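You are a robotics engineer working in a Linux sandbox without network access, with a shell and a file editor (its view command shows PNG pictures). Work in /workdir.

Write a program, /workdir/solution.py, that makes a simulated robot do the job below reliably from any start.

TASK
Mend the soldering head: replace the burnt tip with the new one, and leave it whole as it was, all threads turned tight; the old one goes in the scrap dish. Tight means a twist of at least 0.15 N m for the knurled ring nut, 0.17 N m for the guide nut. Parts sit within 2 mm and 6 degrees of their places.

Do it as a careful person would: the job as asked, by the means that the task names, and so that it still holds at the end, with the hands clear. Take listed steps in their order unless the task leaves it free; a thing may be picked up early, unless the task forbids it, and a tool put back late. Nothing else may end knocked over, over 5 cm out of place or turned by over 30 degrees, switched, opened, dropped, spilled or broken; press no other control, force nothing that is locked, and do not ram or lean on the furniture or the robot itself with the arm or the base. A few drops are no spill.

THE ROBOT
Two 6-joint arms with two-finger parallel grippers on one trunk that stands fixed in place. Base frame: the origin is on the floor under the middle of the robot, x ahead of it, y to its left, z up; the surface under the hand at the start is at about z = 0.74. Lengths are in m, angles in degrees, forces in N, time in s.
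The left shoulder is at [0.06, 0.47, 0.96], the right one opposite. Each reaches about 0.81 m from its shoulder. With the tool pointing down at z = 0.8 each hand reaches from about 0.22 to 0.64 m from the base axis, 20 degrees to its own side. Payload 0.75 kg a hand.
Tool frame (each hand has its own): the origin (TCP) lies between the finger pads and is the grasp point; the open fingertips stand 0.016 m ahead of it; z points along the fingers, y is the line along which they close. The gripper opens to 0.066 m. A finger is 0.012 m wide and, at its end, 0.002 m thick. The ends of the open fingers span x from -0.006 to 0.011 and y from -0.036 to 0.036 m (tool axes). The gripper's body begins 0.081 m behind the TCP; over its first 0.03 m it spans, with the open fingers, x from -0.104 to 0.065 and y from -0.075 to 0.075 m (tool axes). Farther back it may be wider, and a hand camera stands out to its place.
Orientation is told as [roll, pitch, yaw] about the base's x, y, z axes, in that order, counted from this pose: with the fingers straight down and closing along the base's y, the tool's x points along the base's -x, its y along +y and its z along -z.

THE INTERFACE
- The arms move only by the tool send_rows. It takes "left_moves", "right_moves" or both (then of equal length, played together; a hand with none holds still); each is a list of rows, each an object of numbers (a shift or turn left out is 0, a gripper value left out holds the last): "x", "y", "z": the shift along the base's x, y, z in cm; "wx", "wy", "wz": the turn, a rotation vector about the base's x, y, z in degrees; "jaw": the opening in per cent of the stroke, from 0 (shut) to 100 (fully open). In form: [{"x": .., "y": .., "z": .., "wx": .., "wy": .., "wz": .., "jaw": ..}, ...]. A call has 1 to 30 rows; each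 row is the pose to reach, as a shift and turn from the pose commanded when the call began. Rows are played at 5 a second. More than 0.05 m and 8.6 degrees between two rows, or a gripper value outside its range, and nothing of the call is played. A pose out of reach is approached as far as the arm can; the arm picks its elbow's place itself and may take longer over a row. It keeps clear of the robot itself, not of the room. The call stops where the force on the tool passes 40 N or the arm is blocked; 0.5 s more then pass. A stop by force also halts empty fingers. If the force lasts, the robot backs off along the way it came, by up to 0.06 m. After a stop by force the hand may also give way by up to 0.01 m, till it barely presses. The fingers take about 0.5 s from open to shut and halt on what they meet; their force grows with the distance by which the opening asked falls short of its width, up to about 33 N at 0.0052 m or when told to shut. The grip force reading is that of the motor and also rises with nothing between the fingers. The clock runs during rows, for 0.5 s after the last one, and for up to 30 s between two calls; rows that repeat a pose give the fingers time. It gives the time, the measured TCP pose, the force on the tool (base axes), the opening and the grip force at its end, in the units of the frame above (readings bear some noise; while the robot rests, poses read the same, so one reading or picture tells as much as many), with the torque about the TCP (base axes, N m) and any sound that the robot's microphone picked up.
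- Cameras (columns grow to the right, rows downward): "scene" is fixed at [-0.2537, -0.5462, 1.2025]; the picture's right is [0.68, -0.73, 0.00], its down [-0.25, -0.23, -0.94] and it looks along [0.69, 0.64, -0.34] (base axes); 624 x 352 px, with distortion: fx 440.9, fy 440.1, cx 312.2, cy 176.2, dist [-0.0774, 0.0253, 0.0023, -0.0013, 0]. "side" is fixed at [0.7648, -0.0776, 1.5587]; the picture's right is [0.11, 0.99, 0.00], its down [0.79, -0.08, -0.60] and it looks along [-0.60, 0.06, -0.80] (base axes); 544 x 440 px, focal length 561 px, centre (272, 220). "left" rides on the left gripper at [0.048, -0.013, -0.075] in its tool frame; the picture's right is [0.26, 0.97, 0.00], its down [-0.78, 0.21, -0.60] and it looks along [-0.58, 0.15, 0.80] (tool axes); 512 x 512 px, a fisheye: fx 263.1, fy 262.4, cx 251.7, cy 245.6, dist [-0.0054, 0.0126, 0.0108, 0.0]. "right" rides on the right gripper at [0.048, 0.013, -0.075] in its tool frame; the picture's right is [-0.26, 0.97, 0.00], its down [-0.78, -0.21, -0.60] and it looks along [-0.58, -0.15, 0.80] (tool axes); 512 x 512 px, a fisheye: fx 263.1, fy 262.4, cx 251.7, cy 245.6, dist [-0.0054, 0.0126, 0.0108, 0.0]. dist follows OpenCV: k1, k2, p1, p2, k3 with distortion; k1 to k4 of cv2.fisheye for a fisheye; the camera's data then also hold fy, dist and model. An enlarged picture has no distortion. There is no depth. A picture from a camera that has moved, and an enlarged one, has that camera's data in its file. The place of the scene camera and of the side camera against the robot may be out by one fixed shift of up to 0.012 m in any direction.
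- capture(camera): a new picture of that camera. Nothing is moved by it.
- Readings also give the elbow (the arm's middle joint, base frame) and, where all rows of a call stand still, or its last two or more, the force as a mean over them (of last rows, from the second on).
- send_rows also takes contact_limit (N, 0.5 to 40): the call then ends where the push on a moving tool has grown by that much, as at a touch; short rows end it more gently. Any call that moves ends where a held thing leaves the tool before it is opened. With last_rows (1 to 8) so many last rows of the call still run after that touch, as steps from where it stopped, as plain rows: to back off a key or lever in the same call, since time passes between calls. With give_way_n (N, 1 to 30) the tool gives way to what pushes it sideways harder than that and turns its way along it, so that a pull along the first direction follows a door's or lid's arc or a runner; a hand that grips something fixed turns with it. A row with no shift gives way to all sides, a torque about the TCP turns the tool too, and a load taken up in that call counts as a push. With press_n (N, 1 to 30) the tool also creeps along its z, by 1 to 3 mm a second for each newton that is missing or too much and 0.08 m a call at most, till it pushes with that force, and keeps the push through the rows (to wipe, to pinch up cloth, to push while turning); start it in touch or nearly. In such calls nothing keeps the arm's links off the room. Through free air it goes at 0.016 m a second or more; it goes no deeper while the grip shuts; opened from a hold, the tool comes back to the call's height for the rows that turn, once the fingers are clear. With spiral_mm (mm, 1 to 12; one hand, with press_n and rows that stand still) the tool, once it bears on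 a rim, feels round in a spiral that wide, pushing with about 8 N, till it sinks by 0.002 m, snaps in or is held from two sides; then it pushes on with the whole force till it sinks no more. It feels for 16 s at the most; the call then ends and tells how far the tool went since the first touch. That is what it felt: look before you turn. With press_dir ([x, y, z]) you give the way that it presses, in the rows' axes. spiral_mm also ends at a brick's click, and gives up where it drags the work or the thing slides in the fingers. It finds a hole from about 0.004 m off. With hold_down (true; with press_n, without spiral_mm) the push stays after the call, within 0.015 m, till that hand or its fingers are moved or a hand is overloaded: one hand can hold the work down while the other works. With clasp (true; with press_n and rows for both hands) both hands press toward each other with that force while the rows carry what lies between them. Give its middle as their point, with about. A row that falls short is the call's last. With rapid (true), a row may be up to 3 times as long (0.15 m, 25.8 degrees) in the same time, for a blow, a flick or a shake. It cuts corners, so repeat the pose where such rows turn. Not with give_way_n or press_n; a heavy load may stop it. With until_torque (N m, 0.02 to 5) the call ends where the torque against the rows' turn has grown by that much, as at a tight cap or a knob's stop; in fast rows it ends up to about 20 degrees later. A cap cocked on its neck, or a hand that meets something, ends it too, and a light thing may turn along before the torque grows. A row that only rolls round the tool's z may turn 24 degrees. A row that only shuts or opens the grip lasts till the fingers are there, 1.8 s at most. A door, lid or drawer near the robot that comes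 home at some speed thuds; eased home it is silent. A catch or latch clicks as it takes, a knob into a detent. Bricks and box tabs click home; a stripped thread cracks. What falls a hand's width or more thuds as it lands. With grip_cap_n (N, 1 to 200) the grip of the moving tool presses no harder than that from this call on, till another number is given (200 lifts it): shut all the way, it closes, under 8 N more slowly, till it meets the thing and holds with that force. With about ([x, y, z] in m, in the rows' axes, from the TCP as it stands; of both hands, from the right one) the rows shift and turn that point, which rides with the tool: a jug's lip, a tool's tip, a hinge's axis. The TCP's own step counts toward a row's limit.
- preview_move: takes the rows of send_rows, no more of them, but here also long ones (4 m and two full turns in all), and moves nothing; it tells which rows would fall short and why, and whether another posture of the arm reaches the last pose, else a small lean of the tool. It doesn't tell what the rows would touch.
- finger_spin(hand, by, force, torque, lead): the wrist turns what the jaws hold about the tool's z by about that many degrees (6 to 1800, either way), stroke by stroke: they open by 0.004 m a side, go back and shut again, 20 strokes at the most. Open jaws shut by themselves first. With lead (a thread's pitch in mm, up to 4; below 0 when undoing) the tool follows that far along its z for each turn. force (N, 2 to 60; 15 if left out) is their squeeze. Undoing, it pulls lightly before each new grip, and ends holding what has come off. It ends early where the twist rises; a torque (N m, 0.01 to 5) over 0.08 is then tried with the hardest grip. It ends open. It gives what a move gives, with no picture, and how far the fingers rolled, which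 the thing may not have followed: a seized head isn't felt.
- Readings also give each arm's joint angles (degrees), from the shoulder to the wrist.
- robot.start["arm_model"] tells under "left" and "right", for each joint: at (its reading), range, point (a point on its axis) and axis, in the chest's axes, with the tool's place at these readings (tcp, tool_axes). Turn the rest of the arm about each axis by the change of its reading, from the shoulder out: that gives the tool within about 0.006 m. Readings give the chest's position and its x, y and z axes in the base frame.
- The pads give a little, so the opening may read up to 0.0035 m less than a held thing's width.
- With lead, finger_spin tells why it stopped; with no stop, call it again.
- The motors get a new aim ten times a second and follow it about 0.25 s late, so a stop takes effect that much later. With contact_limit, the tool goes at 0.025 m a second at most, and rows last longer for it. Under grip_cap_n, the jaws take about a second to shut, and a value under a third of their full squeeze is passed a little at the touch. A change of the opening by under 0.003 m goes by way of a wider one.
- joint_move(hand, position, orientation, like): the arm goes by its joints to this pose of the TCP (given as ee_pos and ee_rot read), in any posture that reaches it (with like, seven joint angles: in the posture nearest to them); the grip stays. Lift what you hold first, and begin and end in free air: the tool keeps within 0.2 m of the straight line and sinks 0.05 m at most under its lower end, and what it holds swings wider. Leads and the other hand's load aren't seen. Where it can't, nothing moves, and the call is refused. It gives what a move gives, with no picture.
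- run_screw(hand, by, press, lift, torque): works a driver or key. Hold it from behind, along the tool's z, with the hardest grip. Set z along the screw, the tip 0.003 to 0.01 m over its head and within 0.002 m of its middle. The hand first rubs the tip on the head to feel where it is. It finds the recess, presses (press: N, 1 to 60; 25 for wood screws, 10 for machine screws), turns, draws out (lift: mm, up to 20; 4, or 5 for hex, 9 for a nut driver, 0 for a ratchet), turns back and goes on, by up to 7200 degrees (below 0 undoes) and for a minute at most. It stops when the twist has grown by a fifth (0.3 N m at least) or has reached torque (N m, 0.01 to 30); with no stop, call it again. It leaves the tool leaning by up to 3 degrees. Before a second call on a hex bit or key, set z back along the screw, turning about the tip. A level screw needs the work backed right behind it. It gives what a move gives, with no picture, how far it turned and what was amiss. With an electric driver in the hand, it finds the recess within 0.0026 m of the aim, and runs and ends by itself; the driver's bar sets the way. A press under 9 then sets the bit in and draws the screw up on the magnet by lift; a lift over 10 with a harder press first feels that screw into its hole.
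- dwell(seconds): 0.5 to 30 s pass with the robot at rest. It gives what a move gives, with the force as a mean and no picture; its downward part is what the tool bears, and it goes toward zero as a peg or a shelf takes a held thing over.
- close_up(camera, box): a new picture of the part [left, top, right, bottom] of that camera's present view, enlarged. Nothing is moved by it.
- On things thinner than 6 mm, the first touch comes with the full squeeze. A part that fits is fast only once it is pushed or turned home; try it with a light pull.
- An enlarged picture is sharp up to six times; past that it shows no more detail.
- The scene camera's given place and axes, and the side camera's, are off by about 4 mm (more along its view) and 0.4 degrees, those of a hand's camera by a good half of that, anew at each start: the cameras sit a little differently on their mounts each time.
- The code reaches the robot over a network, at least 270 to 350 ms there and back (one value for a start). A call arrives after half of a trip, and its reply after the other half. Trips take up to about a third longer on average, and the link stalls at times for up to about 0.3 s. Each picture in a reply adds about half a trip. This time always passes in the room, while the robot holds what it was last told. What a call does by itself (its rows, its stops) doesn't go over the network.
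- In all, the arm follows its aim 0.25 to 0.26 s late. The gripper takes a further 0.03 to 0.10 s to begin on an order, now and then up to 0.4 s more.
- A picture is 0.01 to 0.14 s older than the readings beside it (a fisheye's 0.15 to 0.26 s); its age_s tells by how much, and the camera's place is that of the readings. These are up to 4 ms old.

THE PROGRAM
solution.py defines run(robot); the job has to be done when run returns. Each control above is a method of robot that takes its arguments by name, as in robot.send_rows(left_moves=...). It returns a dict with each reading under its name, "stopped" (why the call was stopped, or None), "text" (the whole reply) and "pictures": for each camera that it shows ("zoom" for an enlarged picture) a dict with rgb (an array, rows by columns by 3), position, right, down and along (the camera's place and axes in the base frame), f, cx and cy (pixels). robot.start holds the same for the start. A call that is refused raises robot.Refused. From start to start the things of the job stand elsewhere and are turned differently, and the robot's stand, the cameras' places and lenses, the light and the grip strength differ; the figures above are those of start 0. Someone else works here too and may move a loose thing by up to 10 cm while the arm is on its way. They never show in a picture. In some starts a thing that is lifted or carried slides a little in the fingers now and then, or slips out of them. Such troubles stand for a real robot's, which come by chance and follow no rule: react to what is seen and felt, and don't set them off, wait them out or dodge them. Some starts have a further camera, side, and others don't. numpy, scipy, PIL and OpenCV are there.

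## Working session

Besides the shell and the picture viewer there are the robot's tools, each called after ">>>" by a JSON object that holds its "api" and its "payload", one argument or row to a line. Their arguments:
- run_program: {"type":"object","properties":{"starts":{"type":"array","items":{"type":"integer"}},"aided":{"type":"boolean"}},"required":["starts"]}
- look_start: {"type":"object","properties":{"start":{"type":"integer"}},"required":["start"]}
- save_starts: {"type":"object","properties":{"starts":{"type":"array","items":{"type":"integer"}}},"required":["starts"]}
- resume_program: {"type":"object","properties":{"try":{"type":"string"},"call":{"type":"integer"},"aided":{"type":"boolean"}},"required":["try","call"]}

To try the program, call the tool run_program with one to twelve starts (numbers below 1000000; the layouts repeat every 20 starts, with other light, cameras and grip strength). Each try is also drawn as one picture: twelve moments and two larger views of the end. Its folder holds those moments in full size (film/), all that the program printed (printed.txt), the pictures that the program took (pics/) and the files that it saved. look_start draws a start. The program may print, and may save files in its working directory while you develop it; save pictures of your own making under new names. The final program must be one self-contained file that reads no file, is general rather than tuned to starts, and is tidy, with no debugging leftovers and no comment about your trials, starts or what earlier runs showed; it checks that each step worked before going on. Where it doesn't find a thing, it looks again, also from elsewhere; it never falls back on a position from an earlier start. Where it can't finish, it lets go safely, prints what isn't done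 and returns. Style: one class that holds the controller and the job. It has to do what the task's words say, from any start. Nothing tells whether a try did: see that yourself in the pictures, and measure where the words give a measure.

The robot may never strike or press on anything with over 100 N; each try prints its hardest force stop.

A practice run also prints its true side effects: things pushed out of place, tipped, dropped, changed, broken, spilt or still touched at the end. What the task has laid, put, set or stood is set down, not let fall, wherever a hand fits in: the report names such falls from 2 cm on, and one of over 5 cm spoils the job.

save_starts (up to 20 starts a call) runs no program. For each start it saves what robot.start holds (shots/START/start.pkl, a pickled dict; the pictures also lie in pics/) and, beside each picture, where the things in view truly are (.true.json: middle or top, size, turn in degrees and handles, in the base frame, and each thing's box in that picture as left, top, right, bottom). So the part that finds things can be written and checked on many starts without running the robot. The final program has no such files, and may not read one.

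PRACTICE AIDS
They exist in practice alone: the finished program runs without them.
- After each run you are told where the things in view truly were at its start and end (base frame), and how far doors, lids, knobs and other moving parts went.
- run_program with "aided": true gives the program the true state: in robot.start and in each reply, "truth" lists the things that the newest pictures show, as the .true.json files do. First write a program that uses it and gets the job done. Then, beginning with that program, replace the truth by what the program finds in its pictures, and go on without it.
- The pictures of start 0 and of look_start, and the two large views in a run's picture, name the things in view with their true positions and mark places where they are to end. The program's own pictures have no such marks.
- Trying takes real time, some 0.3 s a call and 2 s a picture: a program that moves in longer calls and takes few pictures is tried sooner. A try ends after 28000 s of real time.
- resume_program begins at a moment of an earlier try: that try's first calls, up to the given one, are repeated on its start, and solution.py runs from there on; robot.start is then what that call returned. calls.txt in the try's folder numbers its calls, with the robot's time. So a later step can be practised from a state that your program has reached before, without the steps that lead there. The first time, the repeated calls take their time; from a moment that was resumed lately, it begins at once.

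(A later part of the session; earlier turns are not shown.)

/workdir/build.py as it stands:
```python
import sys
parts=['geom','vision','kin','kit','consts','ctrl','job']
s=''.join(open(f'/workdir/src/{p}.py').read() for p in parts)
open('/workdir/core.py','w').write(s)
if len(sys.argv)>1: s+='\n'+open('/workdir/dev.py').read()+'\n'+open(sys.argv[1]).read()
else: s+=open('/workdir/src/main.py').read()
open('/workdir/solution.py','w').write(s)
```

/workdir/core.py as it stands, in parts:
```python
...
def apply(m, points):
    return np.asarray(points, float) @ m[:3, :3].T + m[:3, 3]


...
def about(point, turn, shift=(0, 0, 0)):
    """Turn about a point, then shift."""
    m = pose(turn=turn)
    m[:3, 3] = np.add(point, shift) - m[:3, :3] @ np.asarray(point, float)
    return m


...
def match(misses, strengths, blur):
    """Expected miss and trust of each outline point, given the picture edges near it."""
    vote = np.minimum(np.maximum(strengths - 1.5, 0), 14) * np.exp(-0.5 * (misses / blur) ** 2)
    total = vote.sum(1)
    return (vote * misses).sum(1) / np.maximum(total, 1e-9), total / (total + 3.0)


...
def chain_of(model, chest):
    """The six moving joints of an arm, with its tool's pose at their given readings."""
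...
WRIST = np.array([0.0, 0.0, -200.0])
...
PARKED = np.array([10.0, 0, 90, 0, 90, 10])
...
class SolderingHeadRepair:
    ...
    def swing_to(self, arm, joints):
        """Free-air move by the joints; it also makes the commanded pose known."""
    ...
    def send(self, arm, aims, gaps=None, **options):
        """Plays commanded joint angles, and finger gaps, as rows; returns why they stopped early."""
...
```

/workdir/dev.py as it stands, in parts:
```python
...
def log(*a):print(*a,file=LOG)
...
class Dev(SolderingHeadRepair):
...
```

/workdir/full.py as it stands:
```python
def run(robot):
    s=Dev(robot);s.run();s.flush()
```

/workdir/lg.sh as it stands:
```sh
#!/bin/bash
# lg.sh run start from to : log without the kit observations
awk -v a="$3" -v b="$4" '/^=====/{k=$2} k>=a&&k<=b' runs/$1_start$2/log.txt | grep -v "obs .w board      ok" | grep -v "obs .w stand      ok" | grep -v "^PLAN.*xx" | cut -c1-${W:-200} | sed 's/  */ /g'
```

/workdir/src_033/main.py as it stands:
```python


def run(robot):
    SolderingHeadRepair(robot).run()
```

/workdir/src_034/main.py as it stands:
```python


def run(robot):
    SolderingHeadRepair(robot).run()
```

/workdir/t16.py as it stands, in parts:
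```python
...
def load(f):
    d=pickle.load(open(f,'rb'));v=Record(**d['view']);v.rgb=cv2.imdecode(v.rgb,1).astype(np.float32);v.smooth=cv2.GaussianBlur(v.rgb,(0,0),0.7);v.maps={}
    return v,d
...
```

```bash
cd /workdir; W=230 ./lg.sh 034 82 11 11 | head -60; grep -n -B3 -A3 "refus" runs/034_start82/calls.txt | cut -c1-600 | head -30
```

```text
===== 11 fit the guide nut
LAY 340 guide nut [-11.03 114.03] 81.75466560903358
PLAN guide nut left lean 48 tool 48 side -0
 341 glide l tcp [ -3.72 -51.74 941.32] z [-2.03 -3.6 ] hd -89.7 gap 31.8 F [-1.6 2.9 -1.7] M [-0.16 -0.1 0. ] q [ 54. 34. 63. 5. 84. -38.] g 0.0
 miss [ 0.24 -1.51 1.59]
 342 sweep l tcp [-64.53 140.62 952.51] z [36.54 20.95] hd -149.3 gap 31.8 F [ 0.5 -2.2 0.3] M [0.03 0.06 0.09] q [ 71. 4. 120. -47. 77. -58.] g 0.1
 344 glide l tcp [-64.23 141.31 846.14] z [36.52 21.04] hd -150.0 gap 31.8 F [ 0. -0.2 1.4] M [0.02 0.03 0.05] q [ 70. 19. 126. -53. 64. -42.] g 0.1
 miss [ 0.52 0.65 -58.57]
 346 obs lz guide nut ok ag 0.76 n 399 sur 1.4 [ 0.37 0.24 0.35 0.04 -0.01 0.03] 0.1s [-58.7 144.75 758.15] z [ 0.21 -0.03] yaw -149.9 TRUE[346] [-58. 145. 758.] yaw 99.0 tilt 0
 358 settle 1.5 calls 12 [ -0.23 0.15 -61.86 0.35 -0.33 0.28] -> [ 9.1 -6.14 -58.77 -6.59 -6.31 3.65]
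 359 glide l tcp [-76.01 148.83 841.67] z [33.05 24.41] hd -166.5 gap 31.8 F [-1.1 2. 2.5] M [0.11 0.01 0.17] q [ 71. 19. 125. -48. 67. -56.] g 0.0
 miss [ 12.76 -7.74 -71.89]
!!!!! TROUBLE 370 Refused('row 4 steps farther than a row can; nothing moved') ['<lambda>:1581', 'fit:1775', 'lay:1770', 'take:1732', 'take:1288', 'reach_round:1276', 'settle:1711', 'settle:877', 'glide:1713', 'glide:846', 'follow
TAKES guide nut 14 0.2s
PLAN guide nut left lean 0 tool 0 side -0
 371 glide l tcp [-122.79 185.54 1019.11] z [21.8 39.86] hd 157.6 gap 31.8 F [-1.4 1.1 0. ] M [-0.03 0.03 0.01] q [ 73. 2. 111. -34. 108. -124.] g 0.1
 miss [ 31.79 -25.64 -58.54]
 373 sweep l tcp [-88.18 169.08 999.43] z [ -6.42 -10.58] hd -73.4 gap 31.8 F [ 0.8 -0.1 0.7] M [-0.01 0.02 -0.01] q [ 36. -12. 116. 14. 78. -42.] g 0.0
 375 glide l tcp [-88.88 169.57 845.93] z [ -6.2 -10.03] hd -74.0 gap 31.8 F [ 0. 0.5 -0.7] M [-0.02 -0.08 -0.04] q [ 37. 4. 132. 18. 47. -51.] g 0.1
 miss [ 31.02 -23.44 -55.99]
 377 obs lz guide nut ok ag 0.75 n 331 sur 0.8 [-0.16 0.19 0.39 -0.11 -0.07 0. ] 0.1s [-58.68 144.76 758.17] z [0.22 0.02] yaw -44.9 TRUE[377] [-58. 145. 758.] yaw 99.0 tilt 0
 389 settle 1.5 calls 12 [ 30.87 -23.65 -58.98 11.52 -3.25 29.6 ] -> [ 30.42 -20.21 -55.74 11.74 -3.42 29.56]
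 390 glide l tcp [-87.25 167.4 828.93] z [ -5.93 -10.22] hd -74.3 gap 31.8 F [ 0.6 -1.3 -1.4] M [ 0.02 0.01 -0.05] q [ 37. 7. 132. 20. 43. -53.] g 0.1
 miss [ 29.38 -21.19 -56.98]
 402 settle 0.6 calls 12 [ 29.38 -21.19 -56.98 11.62 -3.06 29.81] -> [ 30.97 -20.21 -56.62 11.43 -3.52 29.79]
 403 gap l tcp [-88.06 166.58 828.68] z [ -6.24 -10.06] hd -74.0 gap 0.0 F [ 0.3 -1. -1.5] M [ 0.06 0.07 -0.01] q [ 37. 7. 132. 20. 44. -52.] g 25.7
 404 gap l tcp [-88.16 166.33 828.86] z [ -6.32 -10.23] hd -74.2 gap 32.1 F [ 1.3 -0.5 -1.6] M [ 0.05 0.05 -0.02] q [ 37. 7. 132. 20. 44. -53.] g 0.0
!!!!! TROUBLE 404 Trouble('the fingers did not close on the guide nut') ['<lambda>:1581', 'fit:1775', 'fit:1459', 'carry:1398', 'take:1732', 'take:1292']
FIND 404 guide nut
 405 glide l tcp [-115.91 186.83 1005.59] z [-16.33 -15.93] hd -102.8 gap 32.1 F [ 1.8 -1.4 0. ] M [-0.07 -0.04 0.09] q [ 29. -14. 119. 24. 85. -81.] g 0.1
 miss [ 29.27 -19.84 -60.86]
 406 sweep l tcp [-88.85 166.95 997.4 ] z [ -6.26 -10.24] hd -73.3 gap 32.1 F [ 1.8 -1.6 -0.8] M [-0.03 -0.15 0.03] q [ 37. -12. 116. 14. 77. -41.] g 0.0
 407 gap l tcp [-89.05 167.07 997.28] z [ -6.36 -10.26] hd -73.3 gap 66.0 F [ 4.1 -2.5 0.7] M [ 0.16 0.14 -0.04] q [ 37. -12. 116. 14. 77. -41.] g 0.1
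 409 obs lz guide nut NO ag 0.21 n 119 sur 0.6 [ 0.14 0.05 -0.39 1.3 0.44 -0. ] 0.1s [ -2.97 -70.13 871. ] z [0. 0.] yaw 1.0 TRUE[409] [-58. 145. 758.] yaw 99.0 tilt 0
search 5.4s 0.83/65[-58. 145. 751.] t1 0.83/65[-58. 145. 751.] t0 0.82/55[-57. 143. 765.] t180 0.77/65[-54. 137. 756.] t43
 411 obs lz guide nut ok ag 0.82 n 173 sur 0.3 [-0.28 0.35 0.38 0.31 -0.02 0.06] 0.1s [-58.37 144.9 758. ] z [ 0.29 -0.7 ] yaw 0.1 TRUE[411] [-58. 145. 758.] yaw 99.0 tilt 0
FOUND 411 guide nut board [-58.37 144.9 758. ] z [ 0.29 -0.7 ] yaw 0.1 tilt 1 TRUE[411] [-58. 145. 758.] yaw 99.0 tilt 0
TAKES guide nut 14 0.2s
PLAN guide nut left lean 0 tool 1 side 0
 412 sweep l tcp [-87.46 166.28 999.64] z [-8.79 -7.9 ] hd -88.7 gap 66.0 F [1.8 0. 0.3] M [-0.01 0.03 0.01] q [ 37. -9. 113. 13. 81. -56.] g 0.0
 414 glide l tcp [-86.96 167.62 845.88] z [-8.79 -7.52] hd -88.7 gap 32.1 F [ 3.9 -2.4 -0.9] M [ 0.11 0.12 -0.1 ] q [ 37. 6. 129. 17. 51. -64.] g 0.1
 miss [ 29.81 -21.79 -56.07]
 416 obs lz guide nut ok ag 0.76 n 344 sur 0.9 [-0.24 0.01 0.81 -0.16 -0.57 -0.37] 0.1s [-58.51 145.01 758.58] z [ 0.17 -0.18] yaw -60.2 TRUE[416] [-58. 145. 758.] yaw 99.0 tilt 0
!!!!! TROUBLE 424 Refused('row 4 steps farther than a row can; nothing moved') ['<lambda>:1581', 'fit:1775', 'fit:1459', 'carry:1398', 'take:1732', 'take:1288', 'reach_round:1274', 'settle:1711', 'settle:877', 'glide:1713', 'glide
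TAKES guide nut 14 0.2s
PLAN guide nut left lean 0 tool 0 side 0
 425 glide l tcp [-114.86 184.45 1004.5 ] z [-19.7 -11.07] hd -118.4 gap 32.1 F [ 1.1 -0.9 1.4] M [-0.08 -0.04 0.05] q [ 31. -10. 115. 22. 89. -93.] g 0.2
 miss [ 30.74 -18.41 -59.81]
 426 sweep l tcp [-89.42 167.55 994.65] z [-6.95 -9.71] hd -74.1 gap 32.1 F [ 2.1 -2. -2.2] M [ 0.08 -0.07 0. ] q [ 37. -11. 116. 14. 78. -42.] g 0.0
 428 glide l tcp [-86.24 164.91 848.8 ] z [ -5.67 -10.21] hd -74.3 gap 32.1 F [ 0.6 -1.4 -0.5] M [-0.11 -0.14 0.07] q [ 37. 4. 131. 18. 47. -51.] g 0.0
 miss [ 28.51 -18.47 -58.41]
 430 obs lz guide nut ok ag 0.76 n 355 sur 0.9 [-0.24 -0.08 -0.03 -0.15 -0.11 0.07] 0.1s [-58.61 145. 758.48] z [ 0.17 -0.07] yaw -45.2 TRUE[430] [-58. 145. 758.] yaw 99.0 tilt 0
 442 settle 1.5 calls 12 [ 28.15 -19.42 -61.39 11.62 -2.91 29.6 ] -> [ 29.81 -20.76 -55.71 11.59 -3.33 29.55]
 443 glide l tcp [-87.73 167.66 828.05] z [-6.04 -9.95] hd -74.4 gap 32.1 F [-0.5 -0.3 -2.5] M [-0.1 -0.15 0.06] q [ 37. 7. 132. 20. 43. -53.] g 0.0
 miss [ 29.95 -21.27 -55.78]
 455 settle 0.6 calls 12 [ 29.95 -21.27 -55.78 11.45 -3.32 29.7 ] -> [ 30.47 -21.8 -55.85 11.31 -3.6 29.28]
 456 gap l tcp [-88.13 167.87 828.32] z [-6.23 -9.85] hd -74.1 gap 0.0 F [ 0.6 -0.9 -2.3] M [ 0.02 -0.08 0. ] q [ 37. 7. 132. 19. 44. -52.] g 25.5
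 457 gap l tcp [-88.13 167.68 828.51] z [-6.24 -9.91] hd -74.3 gap 32.1 F [ 2.1 -2.3 -2.3] M [-0.01 -0.07 0. ] q [ 37. 7. 132. 20. 44. -53.] g 0.2
!!!!! TROUBLE 457 Trouble('the fingers did not close on the guide nut') ['<lambda>:1581', 'fit:1775', 'fit:1459', 'carry:1398', 'take:1732', 'take:1292']
FIND 457 guide nut
```

```bash
cd /workdir; ls runs/034_start82 | grep -v "^d0\|^v0\|^d9\|^v9" ; sed -n 342,346p runs/034_start82/calls.txt | cut -c1-500; grep -c . runs/034_start82/calls.txt; grep -i "short\|clear of" runs/03*/calls.txt runs/03*/log.txt | cut -c1-250 | head -20
```

```text
calls.txt
film
film.png
lag.pkl
log.txt
pics
printed.txt
solution.py
state_1.pkl
state_10.pkl
state_11.pkl
state_2.pkl
state_3.pkl
state_4.pkl
state_5.pkl
state_6.pkl
state_7.pkl
state_8.pkl
state_9.pkl
342 745.6 s send_rows
343 746.2 s capture
344 748.8 s send_rows
345 749.2 s capture
346 750.0 s close_up
496
```

```bash
cd /workdir; cat > t23.py <<'E'
# poses at which the arm was held back: first large miss after a glide, per run
import glob,re,pickle,numpy as np
np.set_printoptions(linewidth=200,suppress=True,precision=1)
for d in sorted(glob.glob('runs/03[0-9]_start*')):
    try:f=open(d+'/lag.pkl','rb')
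    except: continue
    k=0
    while True:
        try:r=pickle.load(f)
        except Exception:break
        lag=r['aims'][-1]-r['q']
        if np.abs(lag).max()>4.5 and r['fol'][0]:
            print(d[5:],r['n'],r['arm'],'q',r['q'],'aim',r['aims'][-1],r['load'],r['F']);k+=1
            if k>=1:break
E
python t23.py
```

```text
033_start67 422 left q [ 72.9  48.7  66.2 -13.4 100.  -15.8] aim [ 72.9  53.5  65.6 -13.1  94.8 -15.1] None [-1.   0.   1.9]
034_start80 266 right q [ 74.9  25.7 113.3 -52.1  40.  -69.9] aim [ 75.   29.  112.7 -57.4  37.1 -63.2] sleeve [-0.3 -0.4  1.7]
034_start81 358 left q [ 76.8  19.5 109.5 -12.6  27.9  31.1] aim [ 76.9  27.6 110.3 -21.1  18.6  40.6] None [-0.3  1.4  3.7]
034_start82 344 left q [ 70.5  18.5 125.5 -53.4  64.4 -41.7] aim [ 70.5  28.2 124.5 -58.6  59.6 -31.8] None [ 0.  -0.2  1.4]
034_start88 398 left q [ 70.8  32.1 124.  -53.2  71.1 157. ] aim [ 70.8  36.  123.2 -53.7  69.6 162.1] None [ 0.9 -1.6  1.4]
034_start98 226 left q [ 74.   54.6  56.2 -23.8  86.9 -63.3] aim [ 74.2  58.5  55.5 -25.4  82.2 -57.3] new tip [-2.2 10.7 10.2]
```

```bash
cd /workdir; python build.py full.py; cat > t23.py <<'E'
import glob,re,pickle,numpy as np
from core import *
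np.set_printoptions(linewidth=200,suppress=True,precision=0)
st=pickle.load(open('shots/0/start.pkl','rb'))
ch={n:chain_of(st['arm_model'][n],np.array(st['chest position'])*1000) for n in('left','right')}
print(ch['left'].points,ch['left'].axes,ch['left'].at,ch['left'].range)
def pts(arm,q):
    c=ch[arm];m=np.eye(4);P=[]
    for p,a,an in zip(c.points,c.axes,q-c.at):P.append(apply(m,p));m=m@about(p,a*an)
    T=m@c.tool
    s=np.array([1,1 if arm=='left' else -1,1])
    return P[2]*s,apply(T,WRIST)*s,T[:3,3]*s
good=[]
for d in sorted(glob.glob('runs/03[0-9]_start*')):
    try:f=open(d+'/lag.pkl','rb')
    except: continue
    while True:
        try:r=pickle.load(f)
        except Exception:break
        lag=r['aims'][-1]-r['q']
        if np.abs(lag).max()>4.5 and r['fol'][0]:
            print(d[5:],r['n'],r['arm'],'q',r['q'],*pts(r['arm'],r['q']));break
        good.append((d[5:],r['n'],r['q'],*pts(r['arm'],r['q'])))
print('highest q1')
seen=set()
for g in sorted(good,key=lambda g:-g[2][0]):
    if g[0] not in seen: seen.add(g[0]);print(*g)
    if len(seen)>25:break
print('nearest wrist');seen=set()
for g in sorted(good,key=lambda g:g[4][0]):
    if g[0] not in seen: seen.add(g[0]);print(*g)
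    if len(seen)>15:break
E
OMP_NUM_THREADS=1 python t23.py
```

```text
[[  60.  470.  912.]
 [  60.  470.  960.]
 [ 125.  356. 1236.]
 [ 223.  183. 1260.]
 [ 272.   97. 1272.]
 [ 272.   98. 1168.]] [[ 0.  0. -1.]
 [ 1.  0.  0.]
 [ 1.  0.  0.]
 [-0.  1. -0.]
 [ 1.  0.  0.]
 [ 0. -0.  1.]] [60. 14. 69. -0. 98. 60.] [[-175.  175.]
 [-104.   70.]
 [   2.  178.]
 [-175.  175.]
 [-105.  126.]
 [-175.  175.]]
033_start67 422 left q [ 73.  49.  66. -13. 100. -16.] [ 138.  217. 1113.] [218. -43. 987.] [228.  77. 828.]
034_start80 266 right q [ 75.  26. 113. -52.  40. -70.] [ 108.  293. 1205.] [159. 103. 979.] [267.  89. 811.]
034_start81 358 left q [ 77.  19. 109. -13.  28.  31.] [  95.  318. 1223.] [ 149.   91. 1035.] [187.  17. 853.]
034_start82 344 left q [ 70.  19. 126. -53.  64. -42.] [ 111.  327. 1226.] [169. 161. 983.] [294. 243. 850.]
034_start88 398 left q [ 71.  32. 124. -53.  71. 157.] [ 129.  272. 1183.] [169. 157. 909.] [286. 279. 804.]
034_start98 226 left q [ 74.  55.  56. -24.  87. -63.] [ 137.  202. 1085.] [214. -68. 979.] [276.   7. 804.]
highest q1
034_start84 275 [ 79.  51.  46. -49.  68.  83.] [ 112.  203. 1101.] [ 170.  -89. 1064.] [ 318. -121.  933.]
034_start81 356 [ 77.  10. 103.  -8.  44.  26.] [  85.  361. 1245.] [ 147.   91. 1128.] [183.  18. 945.]
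034_start80 249 [ 76.  52.  49. -35.  24.  42.] [ 126.  206. 1099.] [ 198.  -80. 1045.] [ 284. -231.  947.]
034_start96 171 [ 74.  43.  88. -69.  21.  88.] [ 127.  232. 1141.] [189.  13. 947.] [287. -91. 807.]
034_start98 225 [ 74.  54.  56. -24.  86. -61.] [ 138.  202. 1086.] [216. -67. 980.] [279.   5. 804.]
033_start67 420 [ 73.  41.  59. -14. 115. -19.] [ 131.  238. 1146.] [ 218.  -44. 1093.] [228.  77. 935.]
034_start88 397 [ 71.  32. 123. -53.  71. 158.] [ 129.  271. 1182.] [169. 154. 908.] [286. 277. 802.]
034_start82 342 [ 71.   4. 120. -47.  77. -58.] [  86.  396. 1256.] [ 169.  162. 1089.] [291. 244. 953.]
031_start6 181 [ 70.  52.  36. -31. 100. 109.] [ 153.  213. 1098.] [ 255.  -69. 1111.] [342.  -9. 942.]
032_start46 172 [ 70.  50.  35. -32. 100. 108.] [ 152.  218. 1107.] [ 254.  -63. 1130.] [343.  -7. 961.]
033_start62 216 [ 69.  34.  73. -27.  36.  39.] [ 137.  265. 1174.] [ 238.   -3. 1085.] [ 331. -101.  938.]
034_start94 447 [ 69.  22.  97. -64.  65. 109.] [ 122.  312. 1215.] [ 217.   68. 1068.] [381.  94. 957.]
031_start35 180 [ 68.  24.  91. -50.  47.  81.] [ 125.  306. 1210.] [ 225.   53. 1083.] [359.  17. 940.]
033_start72 187 [ 68.  44.  83. -56.  18.  78.] [ 155.  236. 1132.] [246.  15. 951.] [342. -88. 809.]
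034_start83 572 [ 67.  26. 110. -20.  38.  84.] [ 134.  299. 1203.] [216. 110. 985.] [265. 106. 791.]
031_start22 184 [ 65.  25.  81. -24.  83. -64.] [ 135.  307. 1207.] [ 256.   45. 1126.] [318. 101. 944.]
031_start28 185 [ 65.  44.  52. -19.  43.  32.] [ 167.  244. 1136.] [ 295.  -26. 1106.] [ 392. -126.  962.]
031_start30 162 [64. 37. 62. -4. 51.  0.] [ 159.  264. 1163.] [ 286.   -3. 1114.] [339. -89. 941.]
034_start89 189 [ 64.  37. 103. -64.  21.  94.] [ 160.  264. 1163.] [243.  92. 931.] [342.  35. 768.]
034_start91 283 [ 64.  53.  68. -31.  90. -43.] [ 182.  224. 1095.] [297.  -6. 940.] [348. 120. 794.]
032_start25 205 [ 63.  49.  71. -15.  32.  34.] [ 179.  234. 1114.] [296.   1. 967.] [365. -74. 795.]
032_start27 205 [ 63.  48.  76. -57.  22.  72.] [ 181.  236. 1115.] [294.  16. 947.] [410. -71. 808.]
032_start54 180 [ 63.  36.  92. -20.  27.  28.] [ 164.  270. 1167.] [272.  62. 981.] [339.   0. 803.]
032_start52 195 [ 62.  48.  73. -22.  73. -52.] [ 182.  237. 1116.] [302.   9. 963.] [346.  80. 781.]
032_start47 176 [ 62.  48.  77. -56.  21.  71.] [ 182.  238. 1118.] [296.  21. 947.] [409. -67. 807.]
031_start0 184 [61. 38. 70. -1. 51.  3.] [ 171.  266. 1159.] [ 308.   16. 1066.] [345. -43. 879.]
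nearest wrist
034_start81 356 [ 77.  10. 103.  -8.  44.  26.] [  85.  361. 1245.] [ 147.   91. 1128.] [183.  18. 945.]
034_start80 264 [ 75.  10. 106. -39.  55. -90.] [  89.  364. 1245.] [ 160.  104. 1114.] [271.  86. 949.]
034_start88 395 [ 71.  32. 124. -53.  71. 158.] [ 128.  274. 1185.] [168. 157. 911.] [285. 280. 806.]
034_start82 342 [ 71.   4. 120. -47.  77. -58.] [  86.  396. 1256.] [ 169.  162. 1089.] [291. 244. 953.]
034_start84 275 [ 79.  51.  46. -49.  68.  83.] [ 112.  203. 1101.] [ 170.  -89. 1064.] [ 318. -121.  933.]
034_start96 171 [ 74.  43.  88. -69.  21.  88.] [ 127.  232. 1141.] [189.  13. 947.] [287. -91. 807.]
034_start94 424 [ 49. -21. 135.  -4.  64.   0.] [  26.  509. 1262.] [ 206.  303. 1139.] [220. 307. 940.]
034_start83 572 [ 67.  26. 110. -20.  38.  84.] [ 134.  299. 1203.] [216. 110. 985.] [265. 106. 791.]
034_start98 225 [ 74.  54.  56. -24.  86. -61.] [ 138.  202. 1086.] [216. -67. 980.] [279.   5. 804.]
033_start67 420 [ 73.  41.  59. -14. 115. -19.] [ 131.  238. 1146.] [ 218.  -44. 1093.] [228.  77. 935.]
031_start35 175 [ 68.  42.  95. -73.  36. 111.] [ 150.  242. 1143.] [224.  53. 923.] [361.  17. 781.]
033_start62 216 [ 69.  34.  73. -27.  36.  39.] [ 137.  265. 1174.] [ 238.   -3. 1085.] [ 331. -101.  938.]
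034_start89 192 [ 64.  32. 104. -55.  23.  84.] [ 152.  281. 1182.] [242.  93. 967.] [343.  35. 804.]
034_start91 331 [ 61.   8. 102.  -1.  71.  -2.] [ 109.  380. 1248.] [ 244.  135. 1142.] [246. 141. 942.]
033_start72 187 [ 68.  44.  83. -56.  18.  78.] [ 155.  236. 1132.] [246.  15. 951.] [342. -88. 809.]
034_start86 245 [ 51.   1. 127. -52.  85. 132.] [ 101.  419. 1259.] [ 250.  234. 1075.] [333. 380. 967.]
```

```bash
cd /workdir; cat > exp13.py <<'E'
def run(robot):
    s=Dev(robot);arm=s.arms[0]
    s.swing_to(s.arms[1],PARKED)
    s.swing_to(arm,np.array([71,4,120,-47,77,-58.]))
    print(s.robot.last['text'][:900])
    s.send(arm,[np.array([70.5,24.2,124.5,-58.6,59.6,-31.8])])
    print(s.robot.last['text'][:1500]);print([k for k in s.robot.last])
    s.send(arm,[np.array([71,8,120,-47,77,-58.])])
    print(s.robot.last['text'][:1500]);print(arm.joints)
E
python build.py exp13.py
```

```text
(no output)
```

>>> {"api": "run_program", "payload": {
  "starts": [82],
  "aided": true
}}

```text
start 82: the program ran to its end; ended at 7 s after 4 calls; force stops 0; side effects: none; picture: runs/035_start82/film.png
truly, at the start (base frame, m): new tip middle [0.4, -0.09, 0.778], turned -90.0 degrees; tip sleeve middle [0.35, 0.09, 0.852], turned -90.0 degrees; wire guide middle [0.35, 0.048, 0.878], turned -90.0 degrees; knurled ring nut middle [0.35, 0.09, 0.833], turned -90.0 degrees; guide nut middle [0.35, 0.02, 0.865], turned -90.0 degrees; burnt tip middle [0.35, 0.09, 0.862], turned -90.0 degrees; scrap dish top [0.33, -0.123, 0.752], turned 86.0 degrees; service stand middle [0.35, 0.09, 0.809], turned -90.0 degrees; brown kit board middle [0.35, 0.07, 0.751], turned -90.0 degrees; scrap dish middle [0.33, -0.123, 0.758], turned 86.0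 degrees; soldering head leaflet middle [0.613, -0.011, 0.873], turned -93.0 degrees
truly, at the end (base frame, m): new tip middle [0.4, -0.09, 0.778], turned -90.0 degrees; tip sleeve middle [0.35, 0.09, 0.852], turned -90.0 degrees; wire guide middle [0.35, 0.048, 0.878], turned -90.0 degrees; knurled ring nut middle [0.35, 0.09, 0.833], turned -90.0 degrees; guide nut middle [0.35, 0.02, 0.865], turned -90.0 degrees; burnt tip middle [0.35, 0.09, 0.862], turned -90.0 degrees; scrap dish top [0.33, -0.123, 0.752], turned 86.0 degrees; service stand middle [0.35, 0.09, 0.809], turned -90.0 degrees; brown kit board middle [0.35, 0.07, 0.751], turned -90.0 degrees; scrap dish middle [0.33, -0.123, 0.758], turned 86.0 degrees; soldering head leaflet middle [0.613, -0.011, 0.873], turned -93.0 degrees
ight_wrist_torque: [-0.04, 0.12, 0.0]
right_finger_gap: 0.066
right_gripper_force: 0.1
right_joint angles: [10.2, 1.3, 0.0, 90.1, -0.2, 90.1, 10.2]
right_elbow: [0.126, -0.458, 1.259]
chest position: [0.0001, 0.0001, 0.96]
chest axes: [[1.0, 0.0, 0.0], [0.0, 1.0, 0.0], [0.0, 0.0, 1.0]]
t: 5.7
left_ee_pos: [0.3001, 0.2266, 0.8525]
left_ee_rot: [3.4, 48.7, -145.2]
left_contact_force: [-0.4, -0.9, 1.4]
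left_wrist_torque: [0.12, -0.02, 0.13]
left_finger_gap: 0.066
left_gripper_force: 0.1
left_joint angles: [70.9, 19.4, 0.0, 123.4, -55.1, 64.1, -38.3]
left_elbow: [0.111, 0.3229, 1.2231]
left hand out of reach, approached as far as the arm can: row 3 (row 3: the arm would meet the robot's body; short by 0.033 m and 1.0 degrees)
right_ee_pos: [0.4156, -0.407, 1.0511]
right_ee_rot: [-0.4, 1.4, -0.1]
right_contact_force: [4.5, 0.8, 0.9]
right_wrist_torque: [-0.07, 0.12, 0.02]
right_finger_gap: 0.066
right_gripper_force: 0.1
right_joint angles: [10.1, 1.3, 0.0, 90.1, -0.1, 90.1, 10.2]
right_elbow: [0.1249, -0.4582, 1.2589]
left joints allow a turn about the tool's z of: [130.0, -210.0]
chest position: [0.0001, 0.0001, 0.96]
chest axes: [[1.0, 0.0, 0.0], [0.0, 1.0, 0.0], [0.0, 0.0, 1.0]]
['stopped', 'text', 't', 'left_ee_pos', 'left_ee_rot', 'left_contact_force', 'left_wrist_torque', 'left_finger_gap', 'left_gripper_force', 'left_joint angles', 'left_elbow', 'left hand out of reach, approached as far as the arm can', 'right_ee_pos', 'right_ee_rot', 'right_contact_force', 'right_wrist_torque', 'right_finger_gap', 'right_gripper_force', 'right_joint angles', 'right_elbow', "left joints allow a turn about the tool's z of", 'chest position', 'chest axes', 'truth', 'pictures']
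t: 7.2
left_ee_pos: [0.2895, 0.2428, 0.9553]
left_ee_rot: [-12.1, 48.6, -157.0]
left_contact_force: [1.0, 0.0, -2.1]
left_wrist_torque: [-0.15, -0.03, -0.1]
left_finger_gap: 0.066
left_gripper_force: 0.0
left_joint angles: [71.1, 6.4, 0.0, 117.5, -46.5, 81.7, -62.5]
left_elbow: [0.09, 0.383, 1.2521]
right_ee_pos: [0.4155, -0.407, 1.0512]
right_ee_rot: [-0.4, 1.4, -0.1]
right_contact_force: [4.9, 0.8, 0.2]
right_wrist_torque: [-0.02, 0.09, -0.01]
right_finger_gap: 0.066
right_gripper_force: 0.1
right_joint angles: [10.1, 1.3, 0.0, 90.2, -0.1, 90.0, 10.2]
right_elbow: [0.1249, -0.4582, 1.2589]
left joints allow a turn about the tool's z of: [110.0, -230.0]
chest position: [0.0001, 0.0001, 0.96]
chest axes: [[1.0, 0.0, 0.0], [0.0, 1.0, 0.0], [0.0, 0.0, 1.0]]
[ 71.06   6.36 117.48 -46.44  81.78 -62.56]
```

```bash
cd /workdir; W=200 ./lg.sh 034 84 8 10 | grep -v "glide\|miss \|settle\|sweep\| gap " | head -70
```

```text
===== 8 fit the sleeve and the ring nut
LAY 242 sleeve [ -43.96 -217.71] 169.0972910274369
PLAN sleeve left lean 42 tool 42 side -0
 246 obs lw stand NO ag 0.25 n 77 sur 1.0 [-1.07 -0.5 0.86 -0.12 0.14 -0.06] 0.0s
 248 obs lw stand NO ag 0.42 n 25 sur 1.0 [-0.69 -0.13 0.27 -0.01 0.06 -0.01] 0.0s
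 249 obs lz sleeve ok ag 0.77 n 246 sur 0.3 [ 0.06 0.03 -0.02 -0.07 -0.03 -0. ] 0.1s [-56.39 192.67 769.06] z [0.03 0.02] yaw 0.1 TRUE[249] [-56. 192. 769.] yaw -72.0 tilt 0
PLAN put board [ -43.96 -217.71 761. ] tilt 94 tool 52
 264 obs lz sleeve ok ag 0.63 n 252 sur 0.8 [-0.05 -0.07 0.6 0.36 0.35 -0.01] 0.1s [ -63.14 -213.76 776.14] z [-56.25 10.49] yaw 171.8 TRUE[264] [ -63. -215. 776.] yaw -102.0 tilt 93
LAID 274 sleeve
!!!!! TROUBLE 274 Trouble('laid down') ['<lambda>:1578', 'fit:1775', 'lay:1774']
FIND 274 sleeve
 280 obs rz sleeve NO ag 0.22 n 66 sur 2.7 [ 1.42 -0.9 -1.54 1.13 3.23 -0.04] 0.1s [ -3.34 -1.48 852. ] z [0. 0.] yaw 0.2 TRUE[280] [ -61. -218. 759.] yaw -104.0 tilt 97
 281 obs rz sleeve NO ag 0.00 n 103 sur 0.1 [ 0. -0. -0.1 0.01 -0. 0. ] 0.1s [ -3.34 -1.48 904. ] z [0. 0.] yaw 0.2 TRUE[281] [ -61. -218. 759.] yaw -104.0 tilt 97
search 3.4s 0.34/102[ -65. -218. 761.] t94 0.33/100[ -63. -218. 761.] t94 0.32/96[ -67. -217. 761.] t94 0.32/103[ -63. -217. 761.] t93
search 2.9s 0.27/54[ -80. -280. 753.] t94 0.27/43[ -95. -280. 753.] t94 0.26/51[ -61. -280. 753.] t94 0.25/53[ -85. -280. 753.] t94
search 3.2s 0.28/75[-201. -239. 752.] t93 0.31/48[-200. -264. 753.] t94 0.27/64[-200. -263. 753.] t94 0.27/58[-215. -271. 753.] t95
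search 3.5s 0.39/97[ 60. -223. 762.] t92 0.34/109[ 27. -224. 760.] t92 0.31/120[ 38. -224. 765.] t95 0.30/120[ 36. -224. 765.] t94
search 3.0s 0.35/94[ -9. -87. 774.] t94 0.26/109[-16. -87. 775.] t94 0.24/105[-17. -90. 775.] t94 0.23/52[-64. -92. 761.] t94
search 2.4s 0.30/55[-193. -280. 753.] t94 0.25/60[-198. -277. 753.] t94 0.20/78[-126. -277. 753.] t94 0.21/53[-202. -277. 753.] t94
search 3.0s 0.33/46[ 26. -306. 753.] t93 0.31/53[ 26. -306. 753.] t93 0.31/52[ 26. -307. 753.] t93 0.30/55[ 99. -307. 753.] t94
search 2.9s 0.33/51[-223. -136. 753.] t93 0.29/51[-223. -135. 752.] t93 0.25/54[-212. -145. 753.] t93 0.24/50[-220. -136. 752.] t93
search 3.4s 0.27/141[ 24. -87. 775.] t95 0.24/151[ 25. -87. 775.] t95 0.22/157[ 37. -87. 775.] t94 0.22/156[ 38. -87. 774.] t95
 293 obs rw stand NO ag 0.70 n 11 sur 0.4 [ 0.55 0.01 0.26 0.02 -0.04 -0.03] 0.0s
 294 obs rz sleeve NO ag 0.00 n 0 sur 0.0 [-0. 0. -0. 0. 0. 0.] 0.0s [ -3.34 -1.47 852. ] z [0. 0.] yaw 0.2 TRUE[294] [ -61. -218. 759.] yaw -104.0 tilt 97
 295 obs rz sleeve NO ag 0.00 n 0 sur 0.0 [-0. 0. -0. 0. 0. 0.] 0.0s [ -3.34 -1.47 904. ] z [0. 0.] yaw 0.2 TRUE[295] [ -61. -218. 759.] yaw -104.0 tilt 97
search 2.9s 0.22/79[ -71. -303. 753.] t94 0.19/92[ -68. -301. 753.] t94 0.17/94[-112. -296. 753.] t94 0.15/95[-101. -307. 754.] t94
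search 2.8s 0.06/55[-152. -416. 753.] t94 0.06/56[-152. -476. 753.] t94 0.06/57[-152. -454. 753.] t94 0.06/58[-152. -422. 753.] t94
search 2.8s 0.35/78[-217. -358. 754.] t94 0.34/79[-217. -358. 754.] t94 0.33/80[-217. -358. 752.] t94 0.27/81[-210. -358. 753.] t94
search 3.3s 0.37/88[ 76. -320. 762.] t94 0.32/93[ 51. -323. 764.] t94 0.32/80[ 66. -321. 761.] t94 0.31/79[ 65. -322. 761.] t94
search 3.2s 0.78/26[ -67. -207. 761.] t94 0.75/29[ -69. -214. 761.] t94 0.73/29[ -68. -210. 761.] t94 0.41/113[-113. -273. 753.] t93
 301 obs rz sleeve ok ag 0.69 n 69 sur 1.8 [ 0.93 -0.4 0.11 -2.68 -3.61 0.25] 0.1s [ -50.2 -212.13 758.9 ] z [ 55.82 -12.95] yaw 110.2 TRUE[301] [ -61. -218. 759.] yaw -104.0 tilt 97
FOUND 301 sleeve board [ -50.2 -212.13 758.9 ] z [ 55.82 -12.95] yaw 110.2 tilt 90 TRUE[301] [ -61. -218. 759.] yaw -104.0 tilt 97
TAKES sleeve 43 0.5s
PLAN sleeve right lean 60 tool 30 side 0
 306 obs rz sleeve NO ag 0.45 n 262 sur 4.5 [-6.04 -1.68 -2.01 0.01 0.84 -0.01] 0.1s [ -49.99 -212.35 758.76] z [ 55.82 -12.93] yaw 108.5 TRUE[306] [ -61. -218. 759.] yaw -104.0 tilt 97
!!!!! TROUBLE 306 Trouble('the sleeve is not where it was') ['<lambda>:1578', 'fit:1775', 'fit:1459', 'carry:1398', 'take:1732', 'take:1288', 'reach_round:1273']
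FIND 306 sleeve
 311 obs rz sleeve NO ag 0.51 n 42 sur 2.0 [-1.43 0.57 -0.01 -0.07 -0.07 0.05] 0.1s [ -3.3 -1.45 852. ] z [0. 0.] yaw 0.2 TRUE[311] [ -61. -218. 759.] yaw -104.0 tilt 97
 312 obs rz sleeve NO ag 0.04 n 60 sur 0.4 [-0.03 -0.02 -0.54 0.4 -0.29 0. ] 0.1s [ -3.3 -1.45 904. ] z [0. 0.] yaw 0.2 TRUE[312] [ -61. -218. 759.] yaw -104.0 tilt 97
search 3.3s 0.63/101[ -36. -227. 761.] t95 0.56/102[ -36. -229. 760.] t94 0.35/88[ -64. -218. 761.] t94 0.34/88[ -65. -217. 761.] t94
 314 obs rz sleeve NO ag 0.38 n 90 sur 0.5 [ 0.94 -0.04 0.03 -0.59 0.31 0.05] 0.1s [ -53.17 -222.64 759.15] z [-55.67 12.8 ] yaw -12.2 TRUE[314] [ -61. -218. 759.] yaw -104.0 tilt 97
 315 obs rz sleeve NO ag 0.38 n 93 sur 2.1 [-0.38 -0.64 0.49 -4.06 1.31 0.37] 0.1s [ -53.49 -223.49 759.13] z [-54.66 16.62] yaw -17.1 TRUE[315] [ -61. -218. 759.] yaw -104.0 tilt 97
search 2.7s 0.31/42[ -97. -281. 753.] t94 0.27/42[ -95. -280. 753.] t94 0.25/52[ -76. -297. 753.] t94 0.22/52[ -44. -282. 753.] t94
search 2.9s 0.28/71[-110. -272. 753.] t94 0.25/71[-110. -269. 753.] t94 0.21/76[-200. -234. 753.] t94 0.23/55[-202. -269. 753.] t94
search 3.5s 0.41/122[ 58. -222. 765.] t95 0.34/122[ 42. -223. 764.] t93 0.35/107[ 28. -224. 761.] t94 0.19/117[ 66. -252. 765.] t94
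search 3.0s 0.33/100[ 4. -87. 775.] t95 0.31/103[ 4. -87. 775.] t94 0.30/47[-58. -95. 761.] t94 0.25/77[ 2. -88. 774.] t93
search 2.4s 0.36/33[-192. -271. 753.] t94 0.24/90[-126. -275. 753.] t94 0.27/35[-191. -271. 753.] t94 0.20/89[-126. -277. 753.] t94
search 3.1s 0.32/47[ 25. -305. 753.] t93 0.23/75[ 69. -287. 763.] t94 0.23/54[ 12. -276. 753.] t94 0.19/62[ 20. -282. 753.] t94
search 2.9s 0.28/52[-216. -133. 752.] t93 0.25/51[-221. -129. 753.] t93 0.22/49[-230. -122. 753.] t93 0.22/52[-225. -125. 752.] t93
search 3.4s 0.25/154[ 39. -86. 775.] t94 0.22/153[ 31. -87. 775.] t95 0.21/130[ 25. -79. 775.] t94 0.20/153[ 43. -102. 761.] t94
 326 obs rw stand NO ag 0.00 n 0 sur 0.0 [-0. 0. -0. 0. 0. 0.] 0.0s
 327 obs rz sleeve NO ag 0.00 n 0 sur 0.0 [-0. 0. -0. 0. 0. 0.] 0.0s [ -3.3 -1.45 852. ] z [0. 0.] yaw 0.2 TRUE[327] [ -61. -218. 759.] yaw -104.0 tilt 97
 328 obs rz sleeve NO ag 0.00 n 0 sur 0.0 [-0. -0. 0. 0. 0. 0.] 0.0s [ -3.3 -1.45 904. ] z [0. 0.] yaw 0.2 TRUE[328] [ -61. -218. 759.] yaw -104.0 tilt 97
search 3.2s 0.17/101[-112. -295. 753.] t94 0.16/94[ -42. -300. 753.] t94 0.16/99[-107. -294. 753.] t94 0.16/100[-112. -294. 753.] t94
search 2.9s 0.01/47[ -23. -524. 753.] t94 0.00/47[ -31. -516. 753.] t94 0.00/51[ -21. -502. 753.] t94 0.00/47[ -25. -524. 753.] t94
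search 2.9s 0.33/82[-201. -356. 753.] t93 0.29/79[-201. -313. 754.] t94 0.31/62[-225. -324. 753.] t93 0.28/80[-201. -313. 753.] t94
search 3.3s 0.34/94[ 64. -321. 763.] t93 0.33/83[ 45. -323. 763.] t93 0.30/74[ 51. -322. 753.] t92 0.24/121[ 64. -306. 763.] t94
search 2.9s 0.43/106[-112. -273. 752.] t91 0.42/104[-112. -274. 752.] t91 0.29/109[ -76. -273. 761.] t94 0.27/109[ -76. -276. 761.] t94
 334 obs rz sleeve NO ag 0.46 n 120 sur 0.6 [ 0.15 -0.21 0.44 0.2 -1.6 -0. ] 0.1s [ -93.55 -273.47 751.45] z [57.3 -0.4] yaw 179.3 TRUE[334] [ -61. -218. 759.] yaw -104.0 tilt 97
 335 obs rz sleeve NO ag 0.46 n 120 sur 0.8 [ 0.24 -0.1 0.45 1.16 -1.55 -0.01] 0.1s [ -93.57 -273.62 751.58] z [57.29 0.75] yaw 167.0 TRUE[335] [ -61. -218. 759.] yaw -104.0 tilt 97
search 2.4s 0.11/48[-190. -444. 753.] t94 0.11/28[-223. -444. 753.] t94 0.09/39[-190. -452. 753.] t94 0.09/27[-223. -446. 753.] t94
search 3.2s 0.34/21[ 65. -417. 754.] t94 0.19/21[ 86. -421. 754.] t94 0.17/26[ 86. -419. 754.] t94 0.08/36[ 83. -413. 754.] t94
search 2.7s 0.27/51[-216. -225. 752.] t93 0.25/51[-224. -213. 753.] t93 0.24/50[-219. -218. 753.] t93 0.24/49[-219. -217. 753.] t93
search 3.6s 0.29/116[ 66. -254. 766.] t94 0.23/149[ 10. -248. 761.] t94 0.21/130[ 40. -260. 766.] t94 0.22/88[ 36. -289. 762.] t94
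 343 obs rz sleeve NO ag 0.21 n 156 sur 2.2 [ 1.24 -1.05 -0.19 -0.4 0.84 -0.01] 0.1s [ -3.36 -1.46 852. ] z [0. 0.] yaw 0.2 TRUE[343] [ -61. -218. 759.] yaw -104.0 tilt 97
 344 obs rz sleeve NO ag 0.04 n 224 sur 2.3 [-0.21 -0.49 -3.24 2.32 0.09 0.01] 0.1s [ -3.36 -1.46 904. ] z [0. 0.] yaw 0.2 TRUE[344] [ -61. -218. 759.] yaw -104.0 tilt 97
search 3.0s 0.37/92[-46. -92. 761.] t94 0.32/88[-48. -91. 761.] t94 0.31/86[-38. -92. 761.] t93 0.31/86[-38. -93. 761.] t93
search 3.0s 0.58/51[ -36. -224. 761.] t93 0.32/56[-110. -193. 753.] t94 0.33/51[-111. -250. 753.] t94 0.31/51[-110. -190. 753.] t94
 347 obs rz sleeve NO ag 0.29 n 51 sur 2.9 [-2.55 4.21 0.25 -0.77 -0.48 0.11] 0.1s [ -53.18 -219.59 760.19] z [-55.38 14.3 ] yaw -14.8 TRUE[347] [ -61. -218. 759.] yaw -104.0 tilt 97
search 2.6s 0.25/52[-193. -42. 753.] t94 0.22/50[-200. -38. 753.] t94 0.19/52[-181. -51. 753.] t94 0.17/54[-221. -26. 753.] t94
```

```bash
cd /workdir; cat > t24.py <<'E'
# agreement statistics of part close-ups, by step and part, in runs without injected troubles before them
import glob,re,collections,numpy as np
A=collections.defaultdict(list);NO=[]
for d in sorted(glob.glob('runs/03[1-4]_start*')):
    step=None;ph=''
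    for l in open(d+'/log.txt'):
        if l.startswith('====='):step=int(l.split()[1]);ph='take'
        if l.startswith(('DROP','LAY ','FIND')) and 'none' not in l:break
        if l.startswith('PLAN put'):ph='held'
        if ph=='held' and ' gap ' in l[:12]:ph='rest'
        m=re.match(r'\s*(\d+) obs (.)z (.{10}) (ok|NO)\s+ag ([\d.]+) n (\d+)',l)
        if m and m[3].strip() not in('left','right'):
            A[step,ph,m[3].strip()].append(float(m[5]))
            if m[4]=='NO' and not(step==5 and 'tip' in m[3]):NO.append((d[5:],step,ph,l[:150].strip()))
for k in sorted(A):print(k,len(A[k]),np.round(np.percentile(A[k],[0,5,50,100]),2))
for n in NO:print(*n)
E
python t24.py
```

```text
(1, 'take', 'guide nut') 322 [0.52 0.58 0.65 0.72]
(2, 'held', 'guide nut') 20 [0.63 0.64 0.69 0.74]
(2, 'rest', 'guide nut') 19 [0.69 0.7  0.72 0.74]
(2, 'take', 'guide nut') 94 [0.58 0.6  0.68 0.74]
(3, 'held', 'wire guide') 16 [0.61 0.61 0.7  0.76]
(3, 'rest', 'wire guide') 16 [0.7  0.7  0.74 0.79]
(3, 'take', 'wire guide') 91 [0.41 0.6  0.7  0.78]
(4, 'take', 'ring nut') 234 [0.48 0.55 0.64 0.74]
(5, 'held', 'sleeve') 18 [0.65 0.67 0.72 0.77]
(5, 'rest', 'burnt tip') 18 [0.08 0.1  0.14 0.82]
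(5, 'rest', 'ring nut') 18 [0.68 0.69 0.74 0.79]
(5, 'rest', 'sleeve') 21 [0.52 0.54 0.77 0.8 ]
(5, 'take', 'burnt tip') 13 [0.08 0.09 0.14 0.78]
(5, 'take', 'ring nut') 23 [0.69 0.69 0.74 0.78]
(5, 'take', 'sleeve') 88 [0.04 0.6  0.74 0.8 ]
(6, 'held', 'burnt tip') 11 [0.7  0.7  0.75 0.8 ]
(6, 'rest', 'burnt tip') 10 [0.57 0.57 0.7  0.77]
(6, 'take', 'burnt tip') 65 [0.42 0.52 0.73 0.82]
(7, 'held', 'new tip') 10 [0.69 0.7  0.76 0.79]
(7, 'rest', 'new tip') 10 [0.7  0.73 0.79 0.81]
(7, 'take', 'new tip') 60 [0.7  0.73 0.78 0.83]
(8, 'held', 'sleeve') 5 [0.71 0.71 0.74 0.77]
(8, 'rest', 'sleeve') 5 [0.7  0.7  0.72 0.75]
(8, 'take', 'sleeve') 53 [0.06 0.65 0.75 0.81]
(9, 'take', 'ring nut') 100 [0.5  0.54 0.61 0.69]
(10, 'held', 'wire guide') 7 [0.44 0.49 0.69 0.71]
(10, 'rest', 'wire guide') 5 [0.61 0.62 0.7  0.75]
(10, 'take', 'wire guide') 50 [0.55 0.6  0.69 0.77]
(11, 'held', 'guide nut') 1 [0.68 0.68 0.68 0.68]
(11, 'rest', 'guide nut') 1 [0.63 0.63 0.63 0.63]
(11, 'take', 'guide nut') 45 [0.56 0.6  0.67 0.74]
(12, 'take', 'guide nut') 106 [0.53 0.55 0.61 0.73]
031_start25 5 take 166 obs lz sleeve     NO  ag 0.04 n 259 sur 1.2 [-0.14 -0.43 -0.17 -0.02 -0.69  0.09] 0.1s [ -1.9   -1.06 923.21] z [ 0.09 -0.21] yaw -45.3 TRUE[166]
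031_start25 5 take 171 obs lz sleeve     NO  ag 0.04 n 260 sur 1.3 [-0.3  -0.31 -0.2   0.25 -0.61  0.08] 0.1s [ -1.93  -1.13 923.21] z [ 0.09 -0.21] yaw -45.3 TRUE[171]
031_start27 3 take 91 obs lz wire guide NO  ag 0.41 n 613 sur 2.5 [-0.72 -0.88 -0.73 -0.56 -1.62 -0.44] 0.1s [  1.55 151.46 778.9 ] z [-0.34  0.  ] yaw 0.0 TRUE[91] [
031_start27 3 take 97 obs lz wire guide NO  ag 0.41 n 611 sur 2.6 [-1.08 -0.63 -0.42 -0.37 -1.57 -0.11] 0.1s [  1.64 151.46 778.88] z [-0.33  0.01] yaw 0.0 TRUE[97] [
031_start28 8 take 249 obs lz sleeve     NO  ag 0.06 n 260 sur 2.8 [ 0.46 -1.22 -0.53 -1.29 -2.26  0.21] 0.1s [-54.43 193.93 792.88] z [-0.19  0.02] yaw -30.1 TRUE[249]
031_start28 8 take 255 obs lz sleeve     NO  ag 0.06 n 258 sur 2.3 [ 0.77 -1.06 -0.3  -1.07 -1.52  0.18] 0.1s [-54.44 193.94 792.87] z [-0.2   0.02] yaw -30.1 TRUE[255]
032_start49 6 take 195 obs rz burnt tip  NO  ag 0.45 n 212 sur 0.9 [-0.54 -1.53  1.03  0.75  0.9   0.02] 0.2s [ -25.84 -223.4   756.85] z [52.77 22.25] yaw -157.1 TRUE[
032_start52 6 take 199 obs rz burnt tip  NO  ag 0.42 n 210 sur 0.9 [-0.92  0.73 -1.4   3.05 -0.08  0.12] 0.2s [ -49.94 -176.12  756.45] z [-29.57  49.04] yaw -58.9 TRUE
034_start82 10 held 318 obs lz wire guide NO  ag 0.44 n 522 sur 4.2 [ 0.26 -0.64 -4.1  -1.92 -1.43  0.22] 0.1s [ -2.68 -69.99 898.11] z [-0.13  0.07] yaw 0.6 TRUE[318] [
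```

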